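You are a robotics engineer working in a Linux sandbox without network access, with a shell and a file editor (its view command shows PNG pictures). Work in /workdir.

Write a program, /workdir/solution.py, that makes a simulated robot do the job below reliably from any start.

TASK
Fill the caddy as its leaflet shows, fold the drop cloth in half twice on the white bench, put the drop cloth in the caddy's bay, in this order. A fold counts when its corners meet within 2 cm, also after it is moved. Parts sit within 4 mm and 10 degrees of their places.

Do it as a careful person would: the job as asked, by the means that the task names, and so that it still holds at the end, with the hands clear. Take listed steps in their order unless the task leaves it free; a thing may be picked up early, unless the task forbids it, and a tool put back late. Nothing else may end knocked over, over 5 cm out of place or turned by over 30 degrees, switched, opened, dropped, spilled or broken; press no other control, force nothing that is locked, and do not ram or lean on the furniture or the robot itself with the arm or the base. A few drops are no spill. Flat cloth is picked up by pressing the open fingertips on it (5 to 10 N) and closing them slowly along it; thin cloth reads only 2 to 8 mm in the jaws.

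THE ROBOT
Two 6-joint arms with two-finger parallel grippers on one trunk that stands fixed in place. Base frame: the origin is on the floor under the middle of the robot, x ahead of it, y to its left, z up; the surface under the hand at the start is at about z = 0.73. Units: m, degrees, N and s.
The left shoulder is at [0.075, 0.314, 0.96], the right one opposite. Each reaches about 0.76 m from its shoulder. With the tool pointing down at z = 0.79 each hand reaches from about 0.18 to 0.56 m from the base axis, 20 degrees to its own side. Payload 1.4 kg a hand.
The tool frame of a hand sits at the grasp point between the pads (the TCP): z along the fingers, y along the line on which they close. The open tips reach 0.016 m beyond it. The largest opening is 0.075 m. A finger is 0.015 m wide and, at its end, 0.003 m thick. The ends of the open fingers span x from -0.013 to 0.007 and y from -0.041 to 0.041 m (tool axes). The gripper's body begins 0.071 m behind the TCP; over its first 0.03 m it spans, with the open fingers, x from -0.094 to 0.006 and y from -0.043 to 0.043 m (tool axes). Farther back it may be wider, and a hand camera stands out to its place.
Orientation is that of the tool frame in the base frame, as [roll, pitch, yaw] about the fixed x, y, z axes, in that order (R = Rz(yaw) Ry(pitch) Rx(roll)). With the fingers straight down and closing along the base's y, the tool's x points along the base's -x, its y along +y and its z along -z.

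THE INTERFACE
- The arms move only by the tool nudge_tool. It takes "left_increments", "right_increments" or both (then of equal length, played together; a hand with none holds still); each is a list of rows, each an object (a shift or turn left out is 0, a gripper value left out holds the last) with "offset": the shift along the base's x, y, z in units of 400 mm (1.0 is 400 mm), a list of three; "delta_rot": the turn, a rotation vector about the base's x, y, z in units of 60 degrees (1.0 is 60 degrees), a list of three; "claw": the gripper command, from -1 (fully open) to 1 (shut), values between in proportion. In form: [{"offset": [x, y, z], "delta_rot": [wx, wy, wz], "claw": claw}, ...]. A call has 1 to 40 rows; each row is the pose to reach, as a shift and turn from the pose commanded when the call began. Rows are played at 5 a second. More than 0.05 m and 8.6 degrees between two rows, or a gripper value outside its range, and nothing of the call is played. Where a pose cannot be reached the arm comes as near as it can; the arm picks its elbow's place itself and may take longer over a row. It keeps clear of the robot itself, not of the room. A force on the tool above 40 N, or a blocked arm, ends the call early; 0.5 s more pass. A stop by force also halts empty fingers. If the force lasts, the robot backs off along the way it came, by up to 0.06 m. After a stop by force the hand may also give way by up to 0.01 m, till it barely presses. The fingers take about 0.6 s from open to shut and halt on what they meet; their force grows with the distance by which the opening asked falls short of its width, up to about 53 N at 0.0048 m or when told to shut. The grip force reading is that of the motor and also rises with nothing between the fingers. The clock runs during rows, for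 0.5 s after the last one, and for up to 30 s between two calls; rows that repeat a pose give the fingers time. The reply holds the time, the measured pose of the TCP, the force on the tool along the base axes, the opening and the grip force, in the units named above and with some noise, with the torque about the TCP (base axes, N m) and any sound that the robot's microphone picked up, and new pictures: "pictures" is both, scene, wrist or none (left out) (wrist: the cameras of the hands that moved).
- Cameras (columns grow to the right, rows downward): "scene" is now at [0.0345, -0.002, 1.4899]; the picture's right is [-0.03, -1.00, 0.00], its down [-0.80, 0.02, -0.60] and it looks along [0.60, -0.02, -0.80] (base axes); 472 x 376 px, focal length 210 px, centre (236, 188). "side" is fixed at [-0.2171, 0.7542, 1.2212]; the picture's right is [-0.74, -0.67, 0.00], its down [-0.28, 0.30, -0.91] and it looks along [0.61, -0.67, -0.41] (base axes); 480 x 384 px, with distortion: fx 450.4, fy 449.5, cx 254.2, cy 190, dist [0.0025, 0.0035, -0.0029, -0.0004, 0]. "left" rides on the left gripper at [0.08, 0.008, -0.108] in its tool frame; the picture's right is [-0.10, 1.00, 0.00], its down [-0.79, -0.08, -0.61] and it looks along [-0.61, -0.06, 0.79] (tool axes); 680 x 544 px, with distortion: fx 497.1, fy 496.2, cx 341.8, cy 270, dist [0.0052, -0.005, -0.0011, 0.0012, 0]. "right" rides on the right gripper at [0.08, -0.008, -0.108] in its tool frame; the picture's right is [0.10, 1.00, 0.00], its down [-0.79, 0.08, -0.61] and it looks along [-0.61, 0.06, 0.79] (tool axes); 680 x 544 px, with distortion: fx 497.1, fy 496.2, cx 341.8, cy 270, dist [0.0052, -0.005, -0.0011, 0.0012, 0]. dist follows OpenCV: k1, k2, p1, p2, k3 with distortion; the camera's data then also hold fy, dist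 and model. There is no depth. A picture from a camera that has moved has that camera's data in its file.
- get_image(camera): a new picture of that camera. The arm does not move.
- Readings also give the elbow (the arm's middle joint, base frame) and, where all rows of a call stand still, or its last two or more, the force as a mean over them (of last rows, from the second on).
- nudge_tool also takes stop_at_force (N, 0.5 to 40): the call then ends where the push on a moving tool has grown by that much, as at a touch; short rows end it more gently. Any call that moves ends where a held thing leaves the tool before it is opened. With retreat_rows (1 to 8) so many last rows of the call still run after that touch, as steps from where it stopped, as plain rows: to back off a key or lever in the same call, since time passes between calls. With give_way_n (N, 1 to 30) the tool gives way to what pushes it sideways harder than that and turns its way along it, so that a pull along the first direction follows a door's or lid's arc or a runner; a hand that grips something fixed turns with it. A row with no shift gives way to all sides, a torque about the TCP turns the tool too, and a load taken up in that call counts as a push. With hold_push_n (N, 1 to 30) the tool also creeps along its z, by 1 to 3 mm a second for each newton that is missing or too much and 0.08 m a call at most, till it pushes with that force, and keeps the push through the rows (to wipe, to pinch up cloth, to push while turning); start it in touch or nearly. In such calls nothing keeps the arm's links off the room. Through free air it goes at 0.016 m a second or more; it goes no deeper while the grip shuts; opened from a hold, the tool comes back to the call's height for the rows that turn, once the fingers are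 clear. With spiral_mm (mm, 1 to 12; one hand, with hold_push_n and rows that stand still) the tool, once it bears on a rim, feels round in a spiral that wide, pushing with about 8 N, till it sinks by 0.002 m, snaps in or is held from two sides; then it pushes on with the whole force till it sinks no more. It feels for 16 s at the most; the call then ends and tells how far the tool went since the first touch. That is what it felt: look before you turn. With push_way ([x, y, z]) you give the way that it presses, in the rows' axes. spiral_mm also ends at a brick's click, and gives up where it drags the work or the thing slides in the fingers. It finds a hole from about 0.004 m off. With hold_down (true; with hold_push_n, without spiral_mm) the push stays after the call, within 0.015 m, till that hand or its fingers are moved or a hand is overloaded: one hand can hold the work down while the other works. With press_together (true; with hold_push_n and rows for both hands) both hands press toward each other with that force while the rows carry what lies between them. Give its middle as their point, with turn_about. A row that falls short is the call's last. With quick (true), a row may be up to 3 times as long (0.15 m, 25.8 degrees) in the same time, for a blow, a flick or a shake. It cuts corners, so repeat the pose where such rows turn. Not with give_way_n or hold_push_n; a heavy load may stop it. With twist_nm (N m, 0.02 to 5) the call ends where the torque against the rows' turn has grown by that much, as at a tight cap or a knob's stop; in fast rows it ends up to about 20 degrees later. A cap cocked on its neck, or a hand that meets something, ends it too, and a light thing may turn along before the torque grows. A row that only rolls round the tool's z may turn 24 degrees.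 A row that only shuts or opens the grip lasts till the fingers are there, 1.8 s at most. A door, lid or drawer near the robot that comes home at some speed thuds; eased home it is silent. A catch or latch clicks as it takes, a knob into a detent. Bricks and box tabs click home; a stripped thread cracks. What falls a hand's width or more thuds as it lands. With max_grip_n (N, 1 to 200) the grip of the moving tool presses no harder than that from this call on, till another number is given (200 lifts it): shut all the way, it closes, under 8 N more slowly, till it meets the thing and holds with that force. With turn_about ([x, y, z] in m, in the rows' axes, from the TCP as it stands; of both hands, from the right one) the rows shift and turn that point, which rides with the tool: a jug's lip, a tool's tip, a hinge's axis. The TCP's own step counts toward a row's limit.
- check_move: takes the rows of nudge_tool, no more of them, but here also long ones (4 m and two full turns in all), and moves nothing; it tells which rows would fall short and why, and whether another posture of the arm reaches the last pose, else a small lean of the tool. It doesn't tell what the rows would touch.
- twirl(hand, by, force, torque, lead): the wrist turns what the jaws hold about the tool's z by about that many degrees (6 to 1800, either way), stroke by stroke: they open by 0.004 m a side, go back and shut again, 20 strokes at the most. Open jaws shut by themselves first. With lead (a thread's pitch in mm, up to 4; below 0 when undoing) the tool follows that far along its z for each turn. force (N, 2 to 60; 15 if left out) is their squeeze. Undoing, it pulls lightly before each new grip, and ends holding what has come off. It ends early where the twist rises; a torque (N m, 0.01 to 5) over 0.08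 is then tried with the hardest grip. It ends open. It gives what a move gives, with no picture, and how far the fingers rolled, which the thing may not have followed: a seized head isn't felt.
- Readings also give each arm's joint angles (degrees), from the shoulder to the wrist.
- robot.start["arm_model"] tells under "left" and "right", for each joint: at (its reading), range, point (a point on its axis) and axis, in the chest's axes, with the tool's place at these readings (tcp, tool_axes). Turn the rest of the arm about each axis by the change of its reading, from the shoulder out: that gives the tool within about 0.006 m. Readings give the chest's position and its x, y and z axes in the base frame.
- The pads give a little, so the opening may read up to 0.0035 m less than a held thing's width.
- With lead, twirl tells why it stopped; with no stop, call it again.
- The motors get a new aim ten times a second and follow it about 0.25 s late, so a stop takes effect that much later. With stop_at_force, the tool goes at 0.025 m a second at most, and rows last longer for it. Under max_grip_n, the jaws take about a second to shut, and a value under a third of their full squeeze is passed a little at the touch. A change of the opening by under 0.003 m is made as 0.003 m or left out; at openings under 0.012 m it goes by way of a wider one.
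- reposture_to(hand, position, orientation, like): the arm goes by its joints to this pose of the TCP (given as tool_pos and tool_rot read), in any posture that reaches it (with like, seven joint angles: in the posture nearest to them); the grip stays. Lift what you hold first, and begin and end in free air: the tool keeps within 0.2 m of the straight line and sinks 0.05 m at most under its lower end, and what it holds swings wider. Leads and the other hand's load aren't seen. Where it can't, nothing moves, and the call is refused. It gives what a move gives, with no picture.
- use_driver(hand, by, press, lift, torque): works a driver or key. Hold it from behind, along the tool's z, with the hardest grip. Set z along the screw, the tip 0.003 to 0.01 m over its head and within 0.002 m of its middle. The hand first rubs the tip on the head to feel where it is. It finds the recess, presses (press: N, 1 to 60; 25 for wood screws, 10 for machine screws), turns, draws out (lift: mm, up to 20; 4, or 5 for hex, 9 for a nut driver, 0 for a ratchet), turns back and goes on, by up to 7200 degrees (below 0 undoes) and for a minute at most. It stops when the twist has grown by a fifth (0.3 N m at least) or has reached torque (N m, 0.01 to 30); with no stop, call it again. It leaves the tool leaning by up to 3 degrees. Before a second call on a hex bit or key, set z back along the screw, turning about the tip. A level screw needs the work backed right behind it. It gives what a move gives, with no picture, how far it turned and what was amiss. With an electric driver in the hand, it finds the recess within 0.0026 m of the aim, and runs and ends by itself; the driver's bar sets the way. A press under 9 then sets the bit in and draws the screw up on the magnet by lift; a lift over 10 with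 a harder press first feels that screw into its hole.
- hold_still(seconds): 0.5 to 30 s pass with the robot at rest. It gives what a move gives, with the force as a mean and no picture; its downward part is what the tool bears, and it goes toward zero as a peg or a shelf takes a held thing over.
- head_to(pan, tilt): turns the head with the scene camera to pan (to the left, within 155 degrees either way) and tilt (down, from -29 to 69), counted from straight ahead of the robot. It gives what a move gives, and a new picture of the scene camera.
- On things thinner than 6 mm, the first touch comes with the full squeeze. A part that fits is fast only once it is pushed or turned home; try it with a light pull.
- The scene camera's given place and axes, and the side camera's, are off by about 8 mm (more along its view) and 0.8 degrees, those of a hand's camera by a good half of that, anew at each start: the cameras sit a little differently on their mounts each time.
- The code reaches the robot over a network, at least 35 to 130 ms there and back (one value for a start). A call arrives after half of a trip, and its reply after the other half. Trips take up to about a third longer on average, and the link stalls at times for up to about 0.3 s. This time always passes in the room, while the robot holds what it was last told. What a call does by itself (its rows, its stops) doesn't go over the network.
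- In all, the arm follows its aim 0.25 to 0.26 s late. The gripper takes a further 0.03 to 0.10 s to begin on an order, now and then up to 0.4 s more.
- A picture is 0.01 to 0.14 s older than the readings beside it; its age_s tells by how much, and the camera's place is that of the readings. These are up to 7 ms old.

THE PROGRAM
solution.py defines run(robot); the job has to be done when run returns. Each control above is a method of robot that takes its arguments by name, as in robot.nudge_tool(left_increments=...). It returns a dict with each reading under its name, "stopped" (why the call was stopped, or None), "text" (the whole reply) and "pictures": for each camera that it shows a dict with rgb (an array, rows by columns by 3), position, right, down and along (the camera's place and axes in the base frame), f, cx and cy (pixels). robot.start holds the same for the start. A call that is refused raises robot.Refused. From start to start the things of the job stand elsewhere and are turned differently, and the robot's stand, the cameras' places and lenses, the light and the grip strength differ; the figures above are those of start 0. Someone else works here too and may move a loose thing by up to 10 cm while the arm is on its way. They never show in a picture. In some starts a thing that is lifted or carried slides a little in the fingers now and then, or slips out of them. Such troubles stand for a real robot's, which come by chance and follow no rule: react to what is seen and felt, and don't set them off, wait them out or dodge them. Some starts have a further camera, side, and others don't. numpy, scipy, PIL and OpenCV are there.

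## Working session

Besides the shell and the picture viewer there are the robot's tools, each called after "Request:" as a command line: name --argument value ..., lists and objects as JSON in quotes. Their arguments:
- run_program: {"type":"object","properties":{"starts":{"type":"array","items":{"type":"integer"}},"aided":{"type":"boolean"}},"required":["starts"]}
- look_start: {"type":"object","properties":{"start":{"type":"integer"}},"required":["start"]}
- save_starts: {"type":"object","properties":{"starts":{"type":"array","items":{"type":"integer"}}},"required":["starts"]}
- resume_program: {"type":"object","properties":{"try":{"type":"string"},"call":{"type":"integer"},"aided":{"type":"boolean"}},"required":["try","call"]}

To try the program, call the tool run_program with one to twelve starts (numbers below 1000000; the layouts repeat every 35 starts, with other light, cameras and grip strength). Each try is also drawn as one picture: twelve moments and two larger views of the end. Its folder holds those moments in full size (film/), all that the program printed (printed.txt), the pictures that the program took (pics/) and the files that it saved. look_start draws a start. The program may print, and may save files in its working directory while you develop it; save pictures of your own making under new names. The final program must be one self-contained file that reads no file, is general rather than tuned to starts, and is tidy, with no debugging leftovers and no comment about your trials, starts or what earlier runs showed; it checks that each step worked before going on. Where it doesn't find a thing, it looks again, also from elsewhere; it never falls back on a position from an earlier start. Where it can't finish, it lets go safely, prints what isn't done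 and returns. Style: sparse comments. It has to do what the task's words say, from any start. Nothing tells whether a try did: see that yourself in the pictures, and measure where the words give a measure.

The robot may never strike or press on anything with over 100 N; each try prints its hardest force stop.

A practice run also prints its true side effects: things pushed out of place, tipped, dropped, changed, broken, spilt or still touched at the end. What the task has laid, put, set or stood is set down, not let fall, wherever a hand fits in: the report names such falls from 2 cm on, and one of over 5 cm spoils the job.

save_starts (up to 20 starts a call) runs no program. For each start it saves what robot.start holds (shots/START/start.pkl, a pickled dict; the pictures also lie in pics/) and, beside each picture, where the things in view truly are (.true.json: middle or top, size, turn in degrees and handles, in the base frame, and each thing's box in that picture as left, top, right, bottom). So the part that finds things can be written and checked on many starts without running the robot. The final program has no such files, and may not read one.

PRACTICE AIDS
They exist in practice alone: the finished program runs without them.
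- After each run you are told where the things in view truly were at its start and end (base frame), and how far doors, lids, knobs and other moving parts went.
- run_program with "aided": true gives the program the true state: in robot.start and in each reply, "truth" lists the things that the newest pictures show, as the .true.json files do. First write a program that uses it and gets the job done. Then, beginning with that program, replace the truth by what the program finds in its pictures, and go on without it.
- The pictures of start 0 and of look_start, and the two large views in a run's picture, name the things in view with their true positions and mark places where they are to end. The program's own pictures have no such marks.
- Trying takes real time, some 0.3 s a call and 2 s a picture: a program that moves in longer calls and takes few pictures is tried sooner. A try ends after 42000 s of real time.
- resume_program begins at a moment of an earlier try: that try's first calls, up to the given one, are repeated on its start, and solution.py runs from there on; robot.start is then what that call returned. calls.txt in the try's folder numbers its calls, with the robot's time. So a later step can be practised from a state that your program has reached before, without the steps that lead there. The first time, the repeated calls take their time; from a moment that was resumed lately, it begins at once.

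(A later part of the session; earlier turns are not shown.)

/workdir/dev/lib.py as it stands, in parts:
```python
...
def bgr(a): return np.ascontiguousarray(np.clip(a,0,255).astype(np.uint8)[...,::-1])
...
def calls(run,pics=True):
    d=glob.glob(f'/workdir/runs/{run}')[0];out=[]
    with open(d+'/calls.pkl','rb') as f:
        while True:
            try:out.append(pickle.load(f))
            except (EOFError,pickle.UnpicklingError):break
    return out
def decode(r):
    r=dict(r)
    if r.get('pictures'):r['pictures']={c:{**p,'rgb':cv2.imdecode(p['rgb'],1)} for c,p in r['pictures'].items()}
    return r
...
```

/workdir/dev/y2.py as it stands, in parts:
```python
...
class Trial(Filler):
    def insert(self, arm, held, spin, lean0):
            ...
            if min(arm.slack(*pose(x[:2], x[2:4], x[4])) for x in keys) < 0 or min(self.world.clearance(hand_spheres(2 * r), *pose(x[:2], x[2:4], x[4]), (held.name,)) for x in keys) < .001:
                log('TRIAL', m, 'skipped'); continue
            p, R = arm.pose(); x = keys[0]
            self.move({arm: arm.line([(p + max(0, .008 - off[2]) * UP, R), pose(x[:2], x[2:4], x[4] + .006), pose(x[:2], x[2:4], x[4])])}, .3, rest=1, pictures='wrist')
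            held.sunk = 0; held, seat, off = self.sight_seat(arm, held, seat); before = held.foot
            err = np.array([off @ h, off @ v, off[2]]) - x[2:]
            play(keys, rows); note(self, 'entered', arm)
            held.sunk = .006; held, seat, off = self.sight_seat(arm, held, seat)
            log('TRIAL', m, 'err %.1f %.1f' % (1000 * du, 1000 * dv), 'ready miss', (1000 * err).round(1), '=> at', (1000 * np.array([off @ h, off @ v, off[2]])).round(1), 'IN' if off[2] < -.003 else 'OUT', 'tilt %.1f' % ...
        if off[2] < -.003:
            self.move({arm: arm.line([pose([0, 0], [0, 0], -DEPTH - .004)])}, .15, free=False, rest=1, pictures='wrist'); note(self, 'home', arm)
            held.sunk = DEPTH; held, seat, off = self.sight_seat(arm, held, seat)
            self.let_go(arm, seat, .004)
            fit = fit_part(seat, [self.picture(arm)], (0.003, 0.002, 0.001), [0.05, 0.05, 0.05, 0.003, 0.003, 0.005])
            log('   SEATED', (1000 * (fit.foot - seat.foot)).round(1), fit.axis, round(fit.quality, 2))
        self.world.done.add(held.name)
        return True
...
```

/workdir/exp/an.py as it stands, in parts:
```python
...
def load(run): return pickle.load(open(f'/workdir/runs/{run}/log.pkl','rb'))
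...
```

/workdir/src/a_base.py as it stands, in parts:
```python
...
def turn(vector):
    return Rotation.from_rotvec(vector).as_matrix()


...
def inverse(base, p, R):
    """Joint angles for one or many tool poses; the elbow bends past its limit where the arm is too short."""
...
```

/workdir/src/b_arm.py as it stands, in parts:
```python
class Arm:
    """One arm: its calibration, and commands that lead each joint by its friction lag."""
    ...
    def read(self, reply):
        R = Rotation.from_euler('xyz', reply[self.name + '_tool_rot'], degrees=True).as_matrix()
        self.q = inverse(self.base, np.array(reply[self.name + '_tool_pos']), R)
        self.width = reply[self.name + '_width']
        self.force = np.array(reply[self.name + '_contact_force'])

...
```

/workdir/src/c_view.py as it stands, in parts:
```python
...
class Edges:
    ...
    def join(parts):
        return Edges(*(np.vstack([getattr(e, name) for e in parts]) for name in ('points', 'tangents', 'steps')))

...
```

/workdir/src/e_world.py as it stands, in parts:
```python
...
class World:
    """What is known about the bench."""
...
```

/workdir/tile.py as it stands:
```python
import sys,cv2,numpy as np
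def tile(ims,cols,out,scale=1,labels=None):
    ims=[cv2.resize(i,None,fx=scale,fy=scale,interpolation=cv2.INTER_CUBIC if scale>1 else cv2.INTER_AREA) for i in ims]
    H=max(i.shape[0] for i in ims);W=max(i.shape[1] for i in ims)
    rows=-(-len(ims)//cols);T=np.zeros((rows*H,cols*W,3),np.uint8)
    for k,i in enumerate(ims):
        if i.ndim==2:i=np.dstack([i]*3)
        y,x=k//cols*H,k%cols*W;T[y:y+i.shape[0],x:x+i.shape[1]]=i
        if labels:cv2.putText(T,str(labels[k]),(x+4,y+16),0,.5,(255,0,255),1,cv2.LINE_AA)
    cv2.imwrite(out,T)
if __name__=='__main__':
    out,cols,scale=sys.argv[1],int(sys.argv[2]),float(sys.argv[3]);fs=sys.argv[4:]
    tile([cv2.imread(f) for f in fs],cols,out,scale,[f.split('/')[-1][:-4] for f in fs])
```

```bash
cd /workdir && cat > /tmp/tx.py <<'E'
exec(open('/workdir/dev/lib.py').read())
c=calls(sys.argv[1]);a,b=int(sys.argv[2]),int(sys.argv[3])
for n in range(a,min(b+1,len(c))):
    name,k,r=c[n]
    rows={h:len(k.get(h+'_increments',[])) for h in ('left','right')}
    t=r.get('text','');t=' | '.join(l for l in t.split('\n') if not any(l.startswith(x) for x in ('left_','right_','chest','head','time','picture','truth')))
    h='left' if rows['left'] else 'right'
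    print(n,name,rows,'t',r.get('time'),r.get(h+'_tool_pos'),r.get(h+'_joint angles'),t[:260])
E
OMP_NUM_THREADS=1 python /tmp/tx.py 015_start1 3 7; OMP_NUM_THREADS=1 python /tmp/tx.py 015_start3 2 7;OMP_NUM_THREADS=1 python /tmp/tx.py 015_start0 8 13; cat dev/sheet.py
```

```text
3 nudge_tool {'left': 0, 'right': 2} t 13.2 [0.2334, 0.1993, 0.8347] [68.6, 57.1, 0.0, 52.8, 54.8, 71.8, -48.4] right joints allow a turn about the tool's z of: [170.0, -70.0]
4 nudge_tool {'left': 0, 'right': 6} t 14.8 [0.2279, 0.2031, 0.8011] [69.3, 60.3, 0.0, 54.4, 50.6, 71.9, -47.6] right hand out of reach, approached as far as the arm can: row 4 (row 4: the arm would meet the robot's body; short by 0.008 m and 0.0 degrees) | right joints allow a turn about the tool's z of: [170.0, 0.0]
5 nudge_tool {'left': 0, 'right': 4} t 15.7 [0.2284, 0.2037, 0.8012] [69.3, 60.3, 0.0, 54.4, 50.4, 71.9, -47.5] right hand out of reach, approached as far as the arm can: row 1 (row 1: the arm would meet the robot's body; short by 0.02 m and 1.0 degrees) | right joints allow a turn about the tool's z of: [170.0, 0.0]
6 nudge_tool {'left': 0, 'right': 1} t 17.5 [0.2281, 0.2037, 0.801] [69.3, 60.4, 0.0, 54.3, 50.4, 71.9, -47.5] right joints allow a turn about the tool's z of: [170.0, 0.0]
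7 nudge_tool {'left': 0, 'right': 7} t 20.4 [0.2263, 0.1913, 0.8309] [69.0, 57.7, 0.0, 52.2, 57.3, 71.9, -47.8] right joints allow a turn about the tool's z of: [170.0, -70.0] | stopped in row 7 (right hand): the held thing left the tool; the commanded pose is now the measured one
2 nudge_tool {'left': 0, 'right': 31} t 11.2 [0.4864, 0.1752, 0.849] [50.4, 65.7, 0.0, 40.7, 32.3, 102.6, 14.5] right joints allow a turn about the tool's z of: [100.0, -130.0]
3 nudge_tool {'left': 0, 'right': 6} t 13.8 [0.4769, 0.1724, 0.8257] [48.4, 65.2, 0.0, 45.9, 29.1, 88.5, -2.6] right joints allow a turn about the tool's z of: [120.0, -110.0]
4 nudge_tool {'left': 0, 'right': 6} t 16.1 [0.4961, 0.1969, 0.8278] [48.7, 77.0, 0.0, 23.5, 36.4, 89.3, -2.8] right joints allow a turn about the tool's z of: [120.0, -110.0]
5 nudge_tool {'left': 0, 'right': 7} t 18.2 [0.4861, 0.1881, 0.7916] [48.8, 80.3, 0.0, 22.9, 38.2, 88.9, -2.6] right joints allow a turn about the tool's z of: [120.0, -110.0]
6 nudge_tool {'left': 0, 'right': 1} t 19.3 [0.4926, 0.19, 0.8025] [48.5, 80.6, 0.0, 20.5, 38.8, 89.3, -2.6] right joints allow a turn about the tool's z of: [120.0, -110.0]
7 nudge_tool {'left': 0, 'right': 1} t 20.7 [0.4895, 0.1857, 0.7912] [48.5, 80.6, 0.0, 22.5, 38.4, 89.3, -2.6] right joints allow a turn about the tool's z of: [120.0, -110.0]
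8 nudge_tool {'left': 22, 'right': 0} t 24.4 [0.3226, -0.0973, 0.8147] [57.0, 45.3, 0.0, 79.0, 37.7, 90.4, -3.5] left joints allow a turn about the tool's z of: [110.0, -120.0]
9 nudge_tool {'left': 4, 'right': 0} t 26.2 [0.3229, -0.0894, 0.8038] [56.5, 43.5, 0.0, 85.4, 31.4, 90.5, -3.7] left joints allow a turn about the tool's z of: [110.0, -120.0]
10 nudge_tool {'left': 1, 'right': 0} t 26.9 [0.3291, -0.0912, 0.8027] [56.0, 43.7, 0.0, 85.5, 29.9, 90.6, -3.8] left joints allow a turn about the tool's z of: [110.0, -120.0]
11 nudge_tool {'left': 5, 'right': 0} t 28.5 [0.3287, -0.0937, 0.8023] [56.2, 43.7, 0.0, 85.6, 29.3, 90.6, -3.6] left joints allow a turn about the tool's z of: [110.0, -120.0]
12 nudge_tool {'left': 3, 'right': 0} t 29.7 [0.3265, -0.0893, 0.7897] [56.2, 45.1, 0.0, 86.1, 28.9, 90.6, -3.6] left joints allow a turn about the tool's z of: [110.0, -120.0]
13 nudge_tool {'left': 7, 'right': 0} t 31.7 [0.3225, -0.0823, 0.8303] [56.1, 40.1, 0.0, 84.7, 35.9, 90.7, -3.7] left joints allow a turn about the tool's z of: [110.0, -120.0]
# sheet.py run cam calls... -> /tmp/s.png ; cam may be a list like side,left ; crop via env CROP=x0,y0,x1,y1 (side/scene), K scale
exec(open('/workdir/dev/lib.py').read())
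run,cams=sys.argv[1],sys.argv[2].split(',');C=calls(run);want=[int(x) for x in sys.argv[3:]]
crop=[int(x) for x in os.environ['CROP'].split(',')] if 'CROP' in os.environ else None
W=int(os.environ.get('W',400));ims=[]
for i in want:
    for j in range(i,len(C)):
        p=C[j][2].get('pictures') or {}
        hit=[c for c in cams if c in p]
        if hit:
            for c in hit:
                im=cv2.imdecode(p[c]['rgb'],1)[...,::-1]
                if crop: im=im[crop[1]:crop[3],crop[0]:crop[2]]
                im=cv2.resize(im,(W,int(W*im.shape[0]/im.shape[1])),interpolation=cv2.INTER_CUBIC if W>im.shape[1] else cv2.INTER_AREA).copy()
                cv2.putText(im,f'{j} {c}',(4,16),0,.5,(0,0,255),2);ims.append(im)
            break
n=int(os.environ.get('N',4));h=max(i.shape[0] for i in ims)
out=np.zeros((h*((len(ims)+n-1)//n),W*n,3),np.uint8)
for k,im in enumerate(ims): out[h*(k//n):h*(k//n)+im.shape[0],W*(k%n):W*(k%n+1)]=im
cv2.imwrite(os.environ.get('O','/tmp/s.png'),out)
```

```bash
cd /workdir && for s in 2 5 6 7 9 12 13 16 4; do echo "=== $s $(grep MOVE runs/015_start$s/log.txt | tail -1)"; grep TRIAL runs/015_start$s/log.txt | grep -v skipped | sed 's/TRIAL //; s/ready miss/rm/; s/=> at//; s/  */ /g' ; done
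```

```text
=== 2 MOVE 1 right pitch 25 lean 0.19 [ 0.4344 -0.4685  0.736 ] t 31
+ err 0.0 4.5 rm [ 1.6 -1.9 -0. ] [4.1 3.5 0. ] OUT tilt 2.1 slid [-0.2 -0.3 0.1]
- err 0.0 1.5 rm [-1.5 1.3 -0.7] [ 1.3 0.4 -10.8] IN tilt 0.7 slid [-0.1 0.1 0.1]
0 err -0.0 -1.0 rm [0.5 2.4 0.5] [ 1.2 -0.5 -4.8] IN tilt 0.7 slid [-0.3 0.1 0.1]
+ err 2.5 0.0 rm [-0. -0.6 -0.2] [ 2.8 -0.1 -0.9] OUT tilt 1.0 slid [ 0.2 -0.2 -0.2]
- err -2.5 0.0 rm [ 0.1 -0.6 -1.6] [ 0.4 0.6 -9.7] IN tilt 0.3 slid [-0.1 0.6 0.1]
o err -3.2 -3.2 rm [1.7 0.2 0.6] [ 1.4 -3.5 0.1] OUT tilt 1.8 slid [-0.1 0.1 -0. ]
+ err 3.2 3.2 rm [-1.1 -2.2 -1. ] [5.8 3.2 0.2] OUT tilt 2.4 slid [-0.5 0. 0.1]
- err 4.5 0.0 rm [-1.5 0.6 -0. ] [ 2. 0.3 -11. ] IN tilt 0.7 slid [-0.8 0.3 0.4]
0 err 0.0 1.0 rm [-6.5 -1.1 3. ] [ 1.6 -0. -10.1] IN tilt 6.2 slid [-7.6 0.4 2.6]
+ err -1.1 -1.1 rm [ 1.3 0.6 -0.9] [ 2.6 -1.6 0.1] OUT tilt 2.1 slid [-0.4 0.2 0.3]
- err -2.5 0.0 rm [-9.4 -2.1 -2.5] [ -3.9 0.1 -10.2] IN tilt 0.7 slid [ 0.1 0.1 -0.5]
o err 1.8 1.8 rm [6.1 0.2 2.9] [ 5.5 -1.3 0.2] OUT tilt 1.5 slid [ 0.1 -0.2 0.1]
+ err -2.5 2.5 rm [ 2.6 1.2 -1.2] [ 3.1 2.3 -0. ] OUT tilt 2.2 slid [-0. 0.1 -0.1]
+ err -0.0 -0.0 rm [-1.8 2.2 -1.5] [ 3.1 0. -0.9] OUT tilt 1.9 slid [-0.2 0.1 0.1]
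=== 5 MOVE blue right pitch 25 lean 0.19 [ 0.6268 -0.2162  0.736 ] t 30
+ err -0.0 -3.5 rm [-0.4 0.9 1.8] [ 9.8 -3.9 -0.6] OUT tilt 2.5 slid [ 0.1 -0. -0.1]
0 err -1.0 0.0 rm [ 2.4 -2.3 -4.9] [ 1.5 -2.2 -0.9] OUT tilt 0.9 slid [ 0. -0.1 -0. ]
+ err 0.0 3.5 rm [-3.8 -1.5 -4.7] [ 6.8 3.5 -0.2] OUT tilt 1.7 slid [ 0. -0.1 0. ]
+ err -2.5 2.5 rm [-0.9 1.2 -5. ] [1.5 3.6 0.7] OUT tilt 1.1 slid [ 0.1 -0. 0. ]
0 err 0.0 0.0 rm [1. 3.4 3.2] [-0.7 1.6 -0.8] OUT tilt 0.3 slid [ 0. 0. -0.]
+ err 1.1 -1.1 rm [-1. 2.3 -3.2] [ 4.9 -0.8 -0.5] OUT tilt 1.2 slid [ 0.1 -0. -0. ]
+ err -1.8 1.8 rm [ 0.1 -2.5 -0.7] [3.2 1.2 1.1] OUT tilt 1.5 slid [ 0.1 -0. -0.1]
+ err 0.0 0.0 rm [-0.5 2.1 -1.8] [5.5 0.7 3.4] OUT tilt 1.8 slid [-0. -0.1 0. ]
=== 6 MOVE black right pitch 25 lean 0.19 [ 0.4867 -0.3008  0.736 ] t 30
+ err -2.5 0.0 rm [-1. -0.3 -0.3] [ 6.7 0.3 -0.7] OUT tilt 1.9 slid [ 0.1 0. -0. ]
- err 0.0 3.5 rm [ 1.2 -2.8 0.7] [ 5.5 2.9 -0.2] OUT tilt 0.7 slid [ 0.2 -0. -0.2]
0 err 0.0 2.0 rm [ 1.3 1.7 -0.4] [ 1.2 2.5 -0.1] OUT tilt 0.5 slid [ 0.3 0. -0.4]
+ err 0.0 3.5 rm [-0.8 -2.3 -1.3] [ 9.2 1.6 -0.7] OUT tilt 1.8 slid [ 0.1 0. -0. ]
- err 1.8 -1.8 rm [-0.6 1.9 0.4] [ -0.9 -0.9 -10.7] IN tilt 1.1 slid [ 0.1 -0.1 -0. ]
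o err -1.1 -1.1 rm [ 0.9 -0.3 0.8] [-1.2 -0.9 -7.7] IN tilt 0.5 slid [ 0.2 -0.1 -0.2]
+ err -1.8 -1.8 rm [-2.7 -0.6 -2.5] [ 8.8 -0.8 -0.8] OUT tilt 1.9 slid [-0.1 -0. 0.2]
- err 0.0 4.5 rm [ 0. -0.4 0.8] [ 7.2 4.5 -0.2] OUT tilt 1.1 slid [ 0.1 0. -0.1]
0 err -1.4 -1.4 rm [ 1. 1.4 -0.8] [-0.2 -0.5 -4.7] IN tilt 0.4 slid [ 0. 0. -0.2]
+ err 2.5 0.0 rm [ 0.3 -1.8 0.5] [12. -0.4 -0.6] OUT tilt 1.9 slid [ 0. -0. 0.1]
- err 3.5 0.0 rm [-1. 1.1 0.6] [ 0.1 0.5 -11.2] IN tilt 1.3 slid [0. 0.1 0.1]
o err -0.0 -4.5 rm [1. 1.8 0.5] [11.3 -6.8 0.3] OUT tilt 2.2 slid [ 0.1 -0. -0.1]
+ err 4.5 0.0 rm [ 0.1 -1.6 -0.1] [13.2 -0.1 -0.6] OUT tilt 1.6 slid [ 0.1 0. -0.1]
+ err 0.0 -0.0 rm [0.1 0.2 0.2] [ 8.4 0.5 -0.8] OUT tilt 1.7 slid [ 0.1 0. -0. ]
=== 7 MOVE red left pitch 25 lean 0.19 [ 0.3167 -0.2221  0.736 ] t 8
+ err -3.2 -3.2 rm [ 2.3 -1.5 6.6] [15.7 -6.7 11.1] OUT tilt 4.5 slid [ 0.3 -0.2 -0.4]
0 err -0.0 -1.0 rm [12. -3.7 7.6] [11.9 -4.2 10.5] OUT tilt 2.6 slid [ 0.1 -0. -0.1]
+ err 3.2 3.2 rm [-0.4 0.4 -1.9] [ 6.7 3.3 -6.5] IN tilt 0.7 slid [ 0.2 -0. -0.1]
+ err 4.5 0.0 rm [ -4.4 3.4 -10. ] [ 4. 3.4 -5.4] IN tilt 0.6 slid [ 0.3 -0. -0.3]
0 err -0.0 -0.0 rm [15.7 2.2 -5. ] [ -1.7 4.6 -15.7] IN tilt 24.5 slid [-4. -0.1 2.5]
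=== 9 MOVE 2 right pitch 25 lean 0.19 [ 0.3185 -0.3894  0.736 ] t 32
+ err -0.0 -2.5 rm [-6. -1. -7.3] [-2.3 -4.4 -1.2] OUT tilt 5.6 slid [ 6.2 -0.3 -4. ]
- err 0.0 4.5 rm [-5.7 1.9 -6.4] [ 3.3 5.3 -1.6] OUT tilt 2.3 slid [ 1.8 0.5 -2.4]
0 err -0.0 0.0 rm [-1.4 -1.1 -1.1] [ 2.9 0.5 -5.4] IN tilt 1.6 slid [ 2.1 -0.2 -2. ]
- err -2.5 -2.5 rm [-0.7 1.1 1.5] [-9.8 -2. -0. ] OUT tilt 14.0 slid [ 11.4 -0.4 -14.2]
=== 12 MOVE green right pitch 25 lean 0.19 [ 0.3608 -0.3623  0.736 ] t 37
+ err 0.0 3.5 rm [ 2. -0.4 -0.8] [3.7 2.7 5. ] OUT tilt 11.5 slid [ 0. -0.2 0.3]
- err 3.2 -3.2 rm [-16.4 3.8 4.2] [12.7 -5.3 1.1] OUT tilt 3.6 slid [-0.3 -0.1 -0.8]
0 err 0.0 0.0 rm [-1.6 -3.2 -1.8] [-4.2 -1.3 1. ] OUT tilt 7.3 slid [ 1.2 1. -8.2]
+ err 1.1 1.1 rm [ 3.5 -2.1 2.6] [-0. -0.7 -7.9] IN tilt 0.9 slid [-0.1 -0. 0.1]
- err 0.0 3.5 rm [-0.6 -3.5 -0.2] [ 5.5 2.5 -0.9] OUT tilt 0.8 slid [-0. 0. 0.1]
o err 1.8 1.8 rm [2.7 0.5 1. ] [ 7.9 0.8 -1.1] OUT tilt 1.7 slid [-0.3 -0.1 -0.1]
+ err -3.2 -3.2 rm [ 0.1 1.8 -1.6] [ 0.1 -1.1 -6.2] IN tilt 1.3 slid [-0.1 -0. 0.1]
- err 3.5 0.0 rm [-3.1 0.1 -2.1] [ 8.2 0.5 -0.8] OUT tilt 0.8 slid [-0. -0. 0.]
0 err 0.0 -0.0 rm [2.9 0.8 1.4] [-0.2 0.1 -6.8] IN tilt 0.4 slid [ 0. 0. -0.]
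+ err -0.0 -2.5 rm [-2.2 0.3 -0.6] [-0. -1.2 -8.4] IN tilt 0.8 slid [-0.2 -0.1 0.1]
- err 4.5 0.0 rm [-1. 1. -1.1] [12.9 1. -0.2] OUT tilt 1.0 slid [ 0. 0. -0.]
o err -2.5 0.0 rm [ 2.5 -2.9 0.6] [-0.1 -0.9 -6.7] IN tilt 0.6 slid [ 0.1 -0.1 -0.1]
+ err 2.5 0.0 rm [-2.5 0.7 -1.5] [-0.1 -1. -7.8] IN tilt 0.9 slid [-0.1 -0.1 0.1]
+ err -0.0 -0.0 rm [-0. 2.4 -0. ] [-0. -1.2 -7.7] IN tilt 0.9 slid [ 0. -0. 0.]
=== 13 MOVE 0 left pitch 30 lean 0.19 [ 0.3682 -0.1933  0.736 ] t 5
+ err -0.0 -4.5 rm [-6.8 2.6 -4.2] [ 6.1 -1.7 -0.7] OUT tilt 1.5 slid [ 0.9 -0.2 -0.6]
0 err -0.0 -0.0 rm [ 2.2 -0.1 -8.1] [ 1. -0.5 -2. ] OUT tilt 0.4 slid [ 0.9 -0.1 -0.5]
+ err 0.0 4.5 rm [-1.4 -3.1 -1.7] [4.7 3.9 0.7] OUT tilt 1.6 slid [ 0.5 0.2 -0.4]
+ err -3.5 0.0 rm [-2.1 3.6 -1.2] [0.3 3.9 0. ] OUT tilt 1.8 slid [ 0.6 0.4 -0.4]
0 err 1.4 -1.4 rm [8.1 2.6 6.2] [ 2.1 -0.9 -1. ] OUT tilt 0.9 slid [ 0.4 0.2 -0.3]
+ err 1.1 -1.1 rm [-5.1 -2.2 -5.1] [ 6.2 -0.8 -0. ] OUT tilt 2.2 slid [ 0. 0.2 -0.1]
+ err 4.5 0.0 rm [-1.9 -6. 3.4] [10.8 -1.8 3.5] OUT tilt 0.8 slid [ 1.1 0.1 -0.8]
+ err -0.0 -0.0 rm [ 1.7 0.2 -6.1] [3.4 4.3 1.6] OUT tilt 1.0 slid [ 1.4 0.2 -1. ]
=== 16 MOVE white right pitch 35 lean 0.19 [ 0.6514 -0.4394  0.736 ] t 55
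+ err -3.5 0.0 rm [ 3.7 -0.7 2. ] [ 3.3 -1.3 -1.5] OUT tilt 1.3 slid [ 0.2 -0.1 -0.3]
0 err 2.0 0.0 rm [1.6 0. 1.5] [ 0.8 0.3 -5.9] IN tilt 0.6 slid [-0.1 -0.1 0.1]
+ err 0.0 3.5 rm [-4.8 -0.1 -5.7] [ 6.2 3.2 -1.1] OUT tilt 1.5 slid [ 0.1 -0. -0.3]
+ err -0.0 -2.5 rm [-3.5 4.1 -5.8] [ 5.2 -5.1 1.9] OUT tilt 1.5 slid [-0. -0. -0.1]
0 err 2.0 0.0 rm [ 5.7 -0.7 8.4] [ 0. -0.5 -2.8] OUT tilt 0.8 slid [ 0.4 -0. -0.4]
+ err -0.0 -1.5 rm [-5.6 3.3 -3.6] [ 6.4 -3.8 0.3] OUT tilt 1.9 slid [ 0. 0. -0.1]
+ err 2.5 2.5 rm [-4.1 -1.9 -4.5] [9.7 1.6 3. ] OUT tilt 1.7 slid [ 0.1 0. -0.1]
+ err 0.0 0.0 rm [-3.9 3. -2. ] [ 8.6 -0.3 5.2] OUT tilt 1.9 slid [ 0.1 -0. -0.1]
=== 4 MOVE 1 left pitch 35 lean 0.19 [ 0.2712 -0.2746  0.736 ] t 24
+ err 2.5 -2.5 rm [-0.4 3.6 3.6] [-1.5 -0.6 7.3] OUT tilt 14.2 slid [ 12.6 0.3 -11.4]
- err -4.5 0.0 rm [22. -0.5 -3.8] [-21. 1.7 -27.1] IN tilt 3.8 slid [0. 0. 0.]
0 err 1.4 -1.4 rm [-3.7 2.1 -1.1] [ 1.4 -1.2 -4.5] IN tilt 0.4 slid [0. 0. 0.]
+ err 4.5 0.0 rm [-4.1 0.2 -9.9] [7.7 1.5 3.8] OUT tilt 1.4 slid [0. 0. 0.]
+ err -0.0 -3.5 rm [-3. 2.2 -4. ] [ 5. -1.7 5.8] OUT tilt 1.6 slid [0. 0. 0.]
0 err -0.0 -2.0 rm [ 3.5 -0.7 6.2] [ 3.6 -1.5 2.1] OUT tilt 0.9 slid [0. 0. 0.]
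+ err -1.5 0.0 rm [-3.9 0.3 -7.3] [ 4.6 -2.1 6.9] OUT tilt 2.0 slid [0. 0. 0.]
+ err -3.2 3.2 rm [ 1.3 -1.2 1.5] [2. 1.4 5.6] OUT tilt 1.7 slid [0. 0. 0.]
+ err 0.0 0.0 rm [-0.3 -0.9 -0.1] [5.6 1.9 5.4] OUT tilt 1.8 slid [0. 0. 0.]
```

```bash
cd /workdir && cat > dev/lagdata.py <<'E'
# collect commanded joint angles and readings of all nudges: lagdata.py 'runs glob' -> /tmp/lag.pkl
exec(open('/workdir/dev/lib.py').read())
out=[]
for d in sorted(sum([glob.glob('/workdir/runs/'+g) for g in sys.argv[1:]],[])):
    run=os.path.basename(d);C=calls(run)
    def rd(r,h):return np.array(r[h+'_tool_pos']),Rotation.from_euler('xyz',r[h+'_tool_rot'],degrees=True).as_matrix()
    for h,sd in (('left',1),('right',-1)):
        base=np.array([.06,.3*sd,0]);cmd=rd(C[0][2],h);q=inverse(base,*cmd);sure=False;epoch=0
        for n,(name,k,r) in enumerate(C[1:],1):
            if h+'_tool_pos' not in r:continue
            q1=inverse(base,*rd(r,h));rows=k.get(h+'_increments')
            if rows:
                P=[(cmd[0]+.4*np.array(x['offset']),turn(np.array(x['delta_rot'])*pi/3)@cmd[1]) for x in rows]
                aims=np.array([inverse(base,*cmd)]+[inverse(base,*x) for x in P]);cmd=P[-1]
                short=bool(r['stopped']) or h+' hand out of reach' in r['text']
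                out.append(dict(run=run,h=h,n=n,q0=q,q1=q1,aims=aims,short=short,epoch=epoch,w=r[h+'_width'],F=np.array(r[h+'_contact_force']),T=np.array(r[h+'_wrist_torque']),t=r['time']))
                if short:cmd=rd(r,h);epoch+=1
            q=q1
pickle.dump(out,open('/tmp/lag.pkl','wb'));print(len(out))
E
OMP_NUM_THREADS=1 python dev/lagdata.py '014_*' '015_*' && cat > /tmp/l.py <<'E'
exec(open('/workdir/dev/lib.py').read())
D=pickle.load(open('/tmp/lag.pkl','rb'));np.set_printoptions(precision=2,suppress=True,linewidth=200,floatmode='fixed',sign=' ')
for d in D:
    if d['run']==sys.argv[1] and d['h']==sys.argv[2] and int(sys.argv[3])<=d['n']<=int(sys.argv[4]):
        g=np.degrees;print('%3d %2d'%(d['n'],len(d['aims'])-1),'S' if d['short'] else ' ','q',g(d['q1'][1:4]).round(0).astype(int),'dq',g(d['q1']-d['q0']),'lag',g(d['aims'][-1]-d['q1']),'last',''.join('+' if x>1e-5 else '-' if x<-1e-5 else '0' for x in d['aims'][-1]-d['aims'][max(-3,-len(d['aims']))]))
E
OMP_NUM_THREADS=1 python /tmp/l.py 015_start16 right 0 70
```

```text
642
  1 15   q [15 -2 78] dq [-87.66  -8.46   5.48   3.60  -1.35 -17.36] lag [-0.17 -1.35 -0.87  0.62  0.25 -0.54] last --++0-
  2 32   q [ 62 -39  25] dq [128.55  46.30 -36.64 -52.25   4.07  -3.70] lag [-0.23  1.68 -0.09 -0.56  0.06 -0.06] last 0++-00
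  3 33   q [15 -4 77] dq [-128.71  -46.32   34.25   52.09   -3.12    5.24] lag [-0.11 -1.33  0.56  0.80 -0.31 -0.34] last --++-+
 15 22   q [ 17  37   7] dq [116.88   2.33  40.80 -70.33   2.47  -5.83] lag [ 0.26  0.50  0.43 -0.37 -0.50 -0.81] last +0+-0-
 16  2   q [ 18  37   5] dq [ 1.17  0.29  0.39 -2.24 -0.47  0.16] lag [ 0.22  0.60  0.78 -0.83 -0.61  0.47] last +++--+
 17  6   q [26 38 -5] dq [ 0.19  8.52  0.69 -9.71 -0.10  0.80] lag [ 0.02  0.96  0.73 -1.15 -0.10  0.49] last 0++-00
 18  1   q [26 38 -5] dq [-0.11  0.18  0.14 -0.42 -0.04  0.08] lag [-0.19  0.99  0.67 -1.04  0.14  0.48] last -++-++
 19  1   q [26 38 -6] dq [ 0.00  0.09  0.23 -0.52  0.02  0.01] lag [-0.19  0.89  0.43 -0.51  0.13  0.46] last 000000
 20  7   q [ 17  38   3] dq [-0.15 -9.04 -0.17  9.02  0.15 -0.20] lag [-0.12 -1.40  0.73  0.53 -0.00 -0.44] last 0-0+00
 21 17   q [45  1 -3] dq [-60.31  27.63 -37.49  -6.07  -0.16   0.23] lag [-0.27  1.25 -1.32 -1.10  0.71  0.31] last -+--00
 22  6   q [ 52 -11   7] dq [ -0.03   7.39 -11.97   9.51   0.11  -0.34] lag [-0.24  1.14  0.80 -0.75  0.60 -0.66] last 0++-00
 23 14   q [ 63 -36  31] dq [  0.16  10.95 -24.77  24.11   0.12  -0.34] lag [ 0.22  1.52 -0.96  1.22 -0.50 -0.63] last ++-+--
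 24  5   q [ 64 -40  35] dq [ 0.29  0.76 -3.55  3.65 -0.44  0.02] lag [ 0.24  1.89 -0.49  0.19 -0.30  0.46] last 0++-00
 25  6   q [ 65 -39  34] dq [ 0.15  1.04  0.29 -0.47 -0.37  0.07] lag [ 0.20  1.65  0.31 -0.88 -0.32  0.52] last 0++-00
 26 10   q [ 53 -12   8] dq [  0.15 -12.09  27.72 -26.24   0.39   0.54] lag [ 0.17  0.81  0.61 -0.81  0.51  0.47] last 0++-00
 27 14   q [ 64 -38  32] dq [ -0.06  11.15 -26.17  23.77  -0.01  -0.09] lag [ 0.38  1.57 -1.23  1.28 -0.67 -0.48] last ++-+-0
 28  9   q [ 53 -12   8] dq [ -0.45 -10.93  25.79 -23.73   0.15  -0.29] lag [-0.33  0.39  0.45 -0.55  0.55 -0.66] last 0++-00
 29 14   q [ 64 -38  32] dq [ -0.47  10.48 -25.70  24.22   0.38  -0.59] lag [ 0.29  1.59 -1.47  0.94 -0.62 -0.46] last ++-+-0
 30  5   q [ 64 -41  35] dq [ 0.69  0.39 -3.43  3.38 -0.69  0.23] lag [ 0.14  1.31  0.22  0.01 -0.37  0.66] last 00+-00
 31  6   q [ 65 -40  35] dq [-0.00  0.93  1.11 -0.43 -0.17  0.42] lag [ 0.26  1.16  1.12 -1.46 -0.48  0.50] last 0++-00
 32 10   q [ 53 -12   9] dq [ -0.22 -12.21  27.90 -26.12   0.44   0.14] lag [-0.33  0.55  1.08 -1.62  0.57  0.36] last 0++-00
 33 14   q [ 64 -37  31] dq [ -0.30  11.04 -25.35  22.48   0.32  -0.53] lag [ 0.21  1.70 -1.74  1.37 -0.67 -0.62] last ++-+-0
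 34  9   q [ 54 -13   9] dq [  0.51 -10.29  24.40 -22.69  -0.38   0.56] lag [ 0.29  0.30  0.69 -1.34 -0.46  0.66] last 0++-00
 35 14   q [ 65 -40  33] dq [  0.26  11.07 -26.53  23.98  -0.37  -0.17] lag [ 0.27  1.66 -1.73  1.16 -0.43 -0.39] last 0+-+-0
 36  8   q [ 53 -11   8] dq [ -0.29 -12.14  28.27 -25.05   0.42   0.18] lag [-0.29  0.36  0.30 -1.08  0.48  0.55] last 0++-00
 37 14   q [ 64 -38  32] dq [ -0.15  11.15 -26.66  24.19   0.19  -0.44] lag [ 0.13  1.33 -0.89  0.60 -0.62 -0.54] last 0+-+-0
```

```bash
cd /workdir && cat > /tmp/v.py <<'E'
exec(open('/workdir/dev/lib.py').read())
ims=[]
for run,n in (('015_start0',2),('015_start0',7),('015_start0',8),('015_start2',22),('015_start2',26),('015_start9',21)):
    C=calls(run)
    while not C[n][2].get('pictures'):n+=1
    r=decode(C[n][2]);p=next(iter(r['pictures'].values()));im=bgr(p['rgb'])[0:460,200:500].copy();im=cv2.resize(im,None,fx=1.2,fy=1.2,interpolation=cv2.INTER_CUBIC);cv2.putText(im,f'{run} {n}',(4,16),0,.5,(0,0,255),2);ims.append(im)
cv2.imwrite('/tmp/s.png',np.vstack([np.hstack(ims[:3]),np.hstack(ims[3:])]))
E
OMP_NUM_THREADS=1 python /tmp/v.py; ls runs/015_start0; cat /tmp/b.py
```

```text
calls.pkl
calls.txt
film
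film.png
log.txt
pics
printed.txt
solution.py
exec(open('/workdir/dev/lib.py').read())
c=calls('014_start1');arms,W=arms_of('014_start1')
def H(x,z,pitch): return np.array([x,0,z])/1000,np.array([sin(radians(pitch)),0,-cos(radians(pitch))])
items=[(18,H(20.6,28,-34.2)),(78,H(32.3,29,-51.1)),(79,H(33,30.3,-51.2)),(64,H(15.9,-1.6,-106.8)),(65,H(15.9,-1.6,-106.8)),(35,H(-8.6,42.8,7)),(34,H(-8.6,42.8,7)),(89,H(-2.5,43.8,7)),(90,H(-2.5,43.8,7))]
V=[view_of(c,n,arms) for n,_ in items]
P=[Part('red',*h).moved(*v.tool()) for (n,h),v in zip(items,V)]
# params mm: r0,c0,R,s1,s2,s3,s6,s7,RL,rt
th=np.array([13.8,1.2,14.9,11.3,28,31.3,33.5,43.1,14.9,14.1]);names='r0 c0 R s1 s2 s3 s6 s7 RL rt'.split()
def model(th,part,eye,keep=None):
    r0,c0,R,s1,s2,s3,s6,s7,RL,rt=th/1000
    rings=[(0,r0,-90,-45,0),(c0,R,-45,0,0),(s1,R,0,0,1),(s2,R,0,0,1),(s3,R,0,45,1),(s6,RL,0,0,1),(s7,RL,0,45,0),(.044,rt,45,90,0)]
    A=radians(np.arange(5,360,10));rows=[(s,r,a,n1,n2,m,0) for s,r,n1,n2,m in rings for a in A]
    rows+=[(s,R,0,0,0,2,sd) for s in np.linspace(c0+.002,s3-.001,14) for sd in (1,-1)]+[(s,RL,0,0,0,2,sd) for s in np.linspace(.035,.042,4) for sd in (1,-1)]
    s,r,a,n1,n2,m,sd=np.transpose(rows)
    pts,nor,h,limb=(x[0] for x in Profile.surface(part.foot[None],part.axis[None],eye,s,r,a,sd))
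    d=unit(eye-pts);f=lambda n:cos(radians(n))*(nor*d).sum(1)+sin(radians(n))*(d@part.axis)
    face=np.select([m==0,m==1],[f(n1)*f(n2)<0,(f(n1)>.15)&(f(n2)>.15)],limb>1)
    tan=np.where(sd[:,None]!=0,part.axis,np.cross(part.axis,nor))
    return pts,tan,face
def posed(part,x):
    R=turn(x[:3]);return part.moved(part.middle-R@part.middle+x[3:],R)
for reach in (5,4,3,2,1.5,1.5,1.5):
    M=[]
    for v,p in zip(V,P):
        pts,tan,face=model(th,p,v.p);px,nor,found,seen=v.match(Edges(pts,tan,0),reach);M.append((px,nor,found&face))
    def res(x):
        out=[]
        for i,(v,p,(px,nor,k)) in enumerate(zip(V,P,M)):
            pts=model(th+x[:10],posed(p,x[10+6*i:16+6*i]/1000),v.p)[0]
            out.append(((v.project(pts)-px)*nor).sum(1)[k])
        return np.r_[np.concatenate(out),x[:10]*(3 if reach>3 else .3),x[10:]*.01]
    x=least_squares(res,np.zeros(10+6*len(V)),loss='cauchy',f_scale=reach/4,max_nfev=6).x
    th=th+x[:10];P=[posed(p,x[10+6*i:16+6*i]/1000) for i,p in enumerate(P)]
    print(reach,dict(zip(names,th.round(2).tolist())),np.median(np.abs(res(x*0)[:-64])).round(2))
ims=[]
for (n,_),v,p in zip(items,V,P):
    h=p.seen_from(*v.tool());print(n,(h.foot*1000).round(1),np.degrees(np.arctan2(h.axis[0],-h.axis[2])).round(1),np.degrees(h.axis[1]).round(1))
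    uv=v.project(p.middle);r=115;size=440;Mx=np.array([[2*r/size,0,uv[0]-r],[0,2*r/size,uv[1]-r]])
    im=cv2.warpAffine(bgr(v.image),Mx,(size,size),flags=cv2.WARP_INVERSE_MAP|cv2.INTER_CUBIC);pts,_,fa=model(th,p,v.p);dots(im,(v.project(pts[fa])-uv+r)*size/2/r,(255,255,0),1.2);ims.append(im)
cv2.imwrite('/tmp/s.png',np.vstack([np.hstack(ims[i:i+3]) for i in (0,3,6)]))
```

View /tmp/s.png

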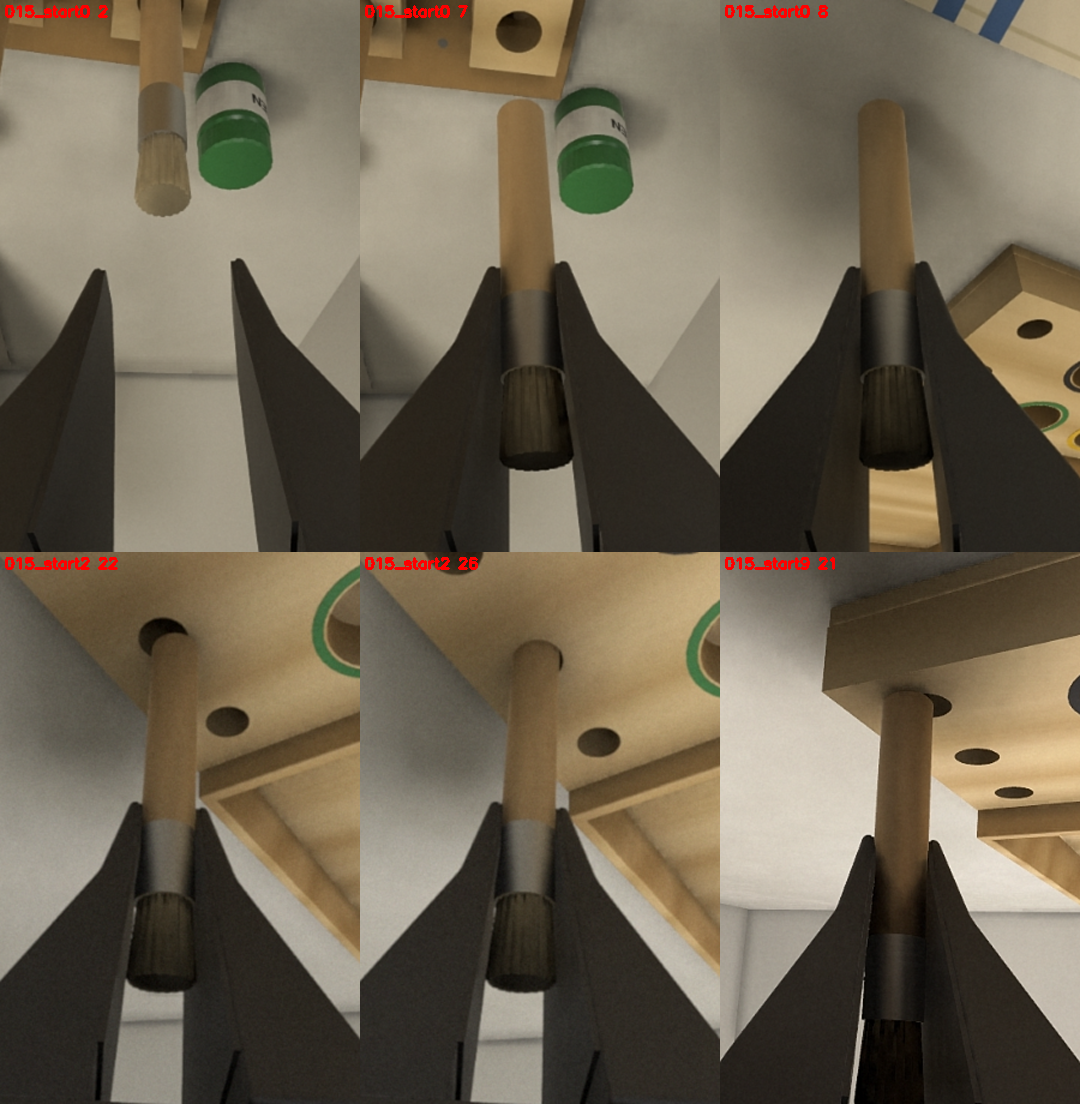

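```bash
cd /workdir && cat >> dev/lib.py <<'E'
def arms_from(s):
    d=pickle.load(open(f'/workdir/states/s{s}.pkl','rb'));arms={}
    for x in d['arms']:
        a=Arm.__new__(Arm);a.__dict__.update(x);arms[a.name]=a
    w=World(*(k(p) for k,p in zip((Caddy,Board,Sheet),d['marks'])));w.arms=tuple(arms.values());return arms,w
E
for s in 0 2 4 9 13; do echo == $s; grep -E 'hover|lifted|above|left |held \[|notice|down|gripped' runs/015_start$s/log.txt | grep -v MOVE | head -16 | cut -c1-150| sed 's/np.float64//g; s/array//g; s/  */ /g'; done
```

```text
== 0
2 hover left p [0.5626 0.3694 0.8813] pitch 25.4 F [-8.4 -0.9 -0.6] w 0.0289 g 0.1 stop None
 notice 0 (([0.5694, 0.3695, 0.7918]), ([ 0.02, -0. , 1. ]), (0.41), (0.41))
6 gripped left p [0.5679 0.3695 0.8128] pitch 23.9 F [2.8 0.9 0. ] w 0.0127 g 17.1 stop None
7 lifted left p [0.5614 0.3683 0.8744] pitch 24.0 F [ 1.2 -0.3 -2.6] w 0.0127 g 17.0 stop None
 held [25. -0.8 59. ] [-19.2 1.1] moved [-2.7 -0.8 -5.3]
8 above left p [ 0.3273 -0.0943 0.8171] pitch 19.3 F [-0.9 -0.6 2.5] w 0.0127 g 17.0 stop None
 held [23.8 -1.2 63.3] [-21.3 1.2] moved [-1.2 -0.4 4.4]
 down [ 3.9 -3.7 7.3] [-0.0147 0.0198 0.9997]
13 left left p [ 0.327 -0.0792 0.8327] pitch 20.7 F [-0.5 0.8 -3.3] w 0.0286 g 0.1 stop None
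 notice 0 (([ 0.3547, -0.1542, 0.738 ]), ([ 0.29, -0.96, -0.01]), (0.25), (0.07))
== 2
2 hover left p [0.5556 0.3045 0.8811] pitch 25.1 F [-6.8 0.8 -0.1] w 0.0291 g 0.1 stop None
 notice 1 (([0.5659, 0.3048, 0.7916]), ([ 0.01, -0. , 1. ]), (0.29), (0.29))
5 gripped left p [0.5656 0.3053 0.8146] pitch 24.4 F [-8.8 0.3 1.1] w 0.0126 g 33.7 stop None
6 lifted left p [0.5577 0.3047 0.8718] pitch 23.6 F [-1. 0.4 -3.7] w 0.0126 g 34.0 stop None
 held [27.8 -0.6 65.1] [-22.3 0.5] moved [-2.2 -0.6 -0.3]
7 above left p [ 0.3267 -0.1415 0.8222] pitch 22.2 F [ 0.6 -1.3 2.1] w 0.0126 g 33.2 stop None
 held [27.7 -0.7 64.9] [-22. 0.7] moved [-0.2 -0.1 -0.2]
 down [ 2.1 -1.3 4.6] [-0.0096 0.0054 0.9999]
12 left left p [ 0.329 -0.132 0.8422] pitch 22.0 F [-0.9 0.6 -4.1] w 0.0288 g 0.0 stop None
 notice 1 (([ 0.3342, -0.1399, 0.7811]), ([0.01, 0. , 1. ]), (0.45), (0.12))
14 hover right p [ 0.3222 -0.143 0.8469] pitch 24.0 F [4.9 1.1 0. ] w 0.0294 g 0.1 stop None
 notice 1 (([ 0.3288, -0.1384, 0.7771]), ([ 0. , -0.02, 1. ]), (0.42), (0.12))
18 gripped right p [ 0.3276 -0.1386 0.7995] pitch 25.3 F [ 0.4 -0.8 0.4] w 0.0126 g 33.9 stop None
19 lifted right p [ 0.3222 -0.1424 0.8461] pitch 25.8 F [ 0.4 -0.1 -2.6] w 0.0126 g 33.2 stop None
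 held [27.2 -0.6 63.5] [-22.2 0.5] moved [-2. -0.6 -1.7]
 held [27.3 -0.5 63.4] [-22.3 0.4] moved [ 0.1 0.1 -0.1]
== 4
2 hover left p [0.4393 0.2889 0.8774] pitch 35.1 F [4.6 0.6 0.3] w 0.0291 g 0.0 stop None
 notice 1 (([0.4758, 0.2805, 0.7505]), ([ 0.14, 0.99, -0.01]), (0.15), (0.1))
 notice 1 (([0.452 , 0.2901, 0.7912]), ([-0., 0., 1.]), (0.36), (0.36))
4 hover left p [0.4402 0.2905 0.8772] pitch 35.1 F [5.5 0.4 0. ] w 0.0291 g 0.1 stop None
 notice 1 (([0.5036, 0.2159, 0.7371]), ([ 0.94, -0.35, -0.01]), (0.13), (0.07))
 notice 1 (([0.4515, 0.2902, 0.7917]), ([-0., 0., 1.]), (0.34), (0.34))
6 hover left p [0.4393 0.2901 0.8776] pitch 34.9 F [ 5.1 0.7 -0.4] w 0.0294 g 0.1 stop None
 notice 1 (([0.5111, 0.2133, 0.738 ]), ([ 0.94, -0.34, -0.01]), (0.15), (0.07))
 notice 1 (([0.4513, 0.2904, 0.7921]), ([ 0., -0., 1.]), (0.32), (0.32))
8 hover left p [0.4372 0.2901 0.8621] pitch 34.8 F [ 2.8 -0.1 -0.4] w 0.0294 g 0.0 stop None
 notice 1 (([0.4532, 0.2883, 0.7919]), ([-0.01, 0. , 1. ]), (0.34), (0.34))
11 gripped left p [0.4511 0.2871 0.7988] pitch 35.8 F [ 4.3 -1. 0.5] w 0.0125 g 17.3 stop None
12 lifted left p [0.4418 0.2869 0.8641] pitch 36.1 F [ 0.5 1.1 -4.1] w 0.0125 g 17.1 stop None
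 held [28.9 0. 48.1] [-32.4 0.2] moved [-1.7 0. 1.3]
 held [28.9 -0. 48. ] [-32.4 0.1] moved [ 0.1 -0. -0. ]
 held [29.8 0.1 47.5] [-33.3 0.1] moved [ 0.8 0.1 -0.5]
== 9
2 hover left p [0.5412 0.2017 0.8806] pitch 25.2 F [-6. 2.7 -0.1] w 0.0285 g 0.1 stop None
 notice 2 (([0.5489, 0.1969, 0.7911]), ([ 0.01, -0. , 1. ]), (0.37), (0.37))
6 gripped left p [0.5474 0.1976 0.8124] pitch 24.4 F [ 7.1 -0.9 0.3] w 0.0128 g 17.3 stop None
7 lifted left p [0.5367 0.1989 0.8698] pitch 23.3 F [ 0.1 0.5 -3.4] w 0.0128 g 17.5 stop None
 held [25.3 -0.5 64.2] [-21. 0.7] moved [-2.6 -0.5 -0.3]
8 above left p [ 0.3263 -0.1773 0.8249] pitch 21.5 F [-5.9 10.1 -0.8] w 0.0128 g 17.4 stop None
 held [25. -0.4 64.5] [-21.1 0.5] moved [-0.3 0.1 0.4]
 down [ 1.6 -0.2 4.6] [-0.0061 0.008 0.9999]
13 left left p [ 0.3295 -0.1708 0.8536] pitch 22.1 F [-1.8 0.8 -3.2] w 0.0288 g 0.0 stop None
 notice 2 (([ 0.3316, -0.1737, 0.7813]), ([-0. , 0.01, 1. ]), (0.34), (0.07))
15 hover right p [ 0.3207 -0.1768 0.8361] pitch 24.2 F [ 0.3 -0.6 2.7] w 0.0294 g 0.2 stop None
 notice 2 (([ 0.3257, -0.1724, 0.7779]), ([-0.02, -0.01, 1. ]), (0.45), (0.15))
17 gripped right p [ 0.3234 -0.1728 0.783 ] pitch 26.3 F [ 0.1 -0.6 3.2] w 0.0122 g 17.8 stop None
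18 lifted right p [ 0.3177 -0.1743 0.8304] pitch 26.8 F [ 0.6 -1. -3.6] w 0.0122 g 17.9 stop None
 held [20.5 0.2 45.7] [-19. -0.7] moved [-0.4 0.2 -4.2]
 held [20.5 0.1 46. ] [-19.3 -0.7] moved [ 0. -0. 0.3]
== 13
2 hover left p [0.4683 0.4324 0.8771] pitch 29.5 F [-0.9 0.6 1.4] w 0.0293 g 0.1 stop None
 notice 0 (([0.4816, 0.4332, 0.7915]), ([-0. , 0.01, 1. ]), (0.34), (0.34))
4 gripped left p [0.4792 0.4328 0.8136] pitch 30.2 F [0.4 0.9 3.9] w 0.0125 g 29.9 stop None
5 lifted left p [0.4697 0.4322 0.8744] pitch 30.1 F [-0.3 -0.4 -3.1] w 0.0125 g 30.0 stop None
 held [32.7 0.3 62.4] [-27.9 -0.2] moved [-0.9 0.3 -0.3]
 held [32.8 0.2 62.3] [-27.9 -0.1] moved [ 0.1 -0.1 -0.1]
 held [34.6 -0. 61.2] [-29.6 0.1] moved [ 1.7 -0.3 -1.1]
8 entered left p [ 0.3639 -0.1985 0.8283] pitch 31.9 F [-6.1 9.3 -0.6] w 0.0125 g 30.4 stop None
 held [35.4 -0.2 60.6] [-30.5 0.4] moved [ 0.9 -0.2 -0.6]
 held [33.9 -0.1 61.3] [-29.1 0.2] moved [-1.5 0.1 0.7]
10 entered left p [ 0.3655 -0.1941 0.8261] pitch 30.2 F [-3.5 6. 0.1] w 0.0125 g 29.9 stop None
 held [34.9 -0.2 60.8] [-29.9 0.3] moved [ 0.9 -0.1 -0.5]
 held [34.9 -0.4 61. ] [-30.2 0.5] moved [ 0.1 -0.1 0.2]
12 entered left p [ 0.3697 -0.1919 0.8284] pitch 32.1 F [-6.4 8.9 0.1] w 0.0125 g 29.6 stop None
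 held [35.4 -0.2 60.6] [-30.5 0.3] moved [ 0.5 0.2 -0.4]
 held [34.9 -0.2 61. ] [-30.1 0.3] moved [-0.5 -0.1 0.4]
```

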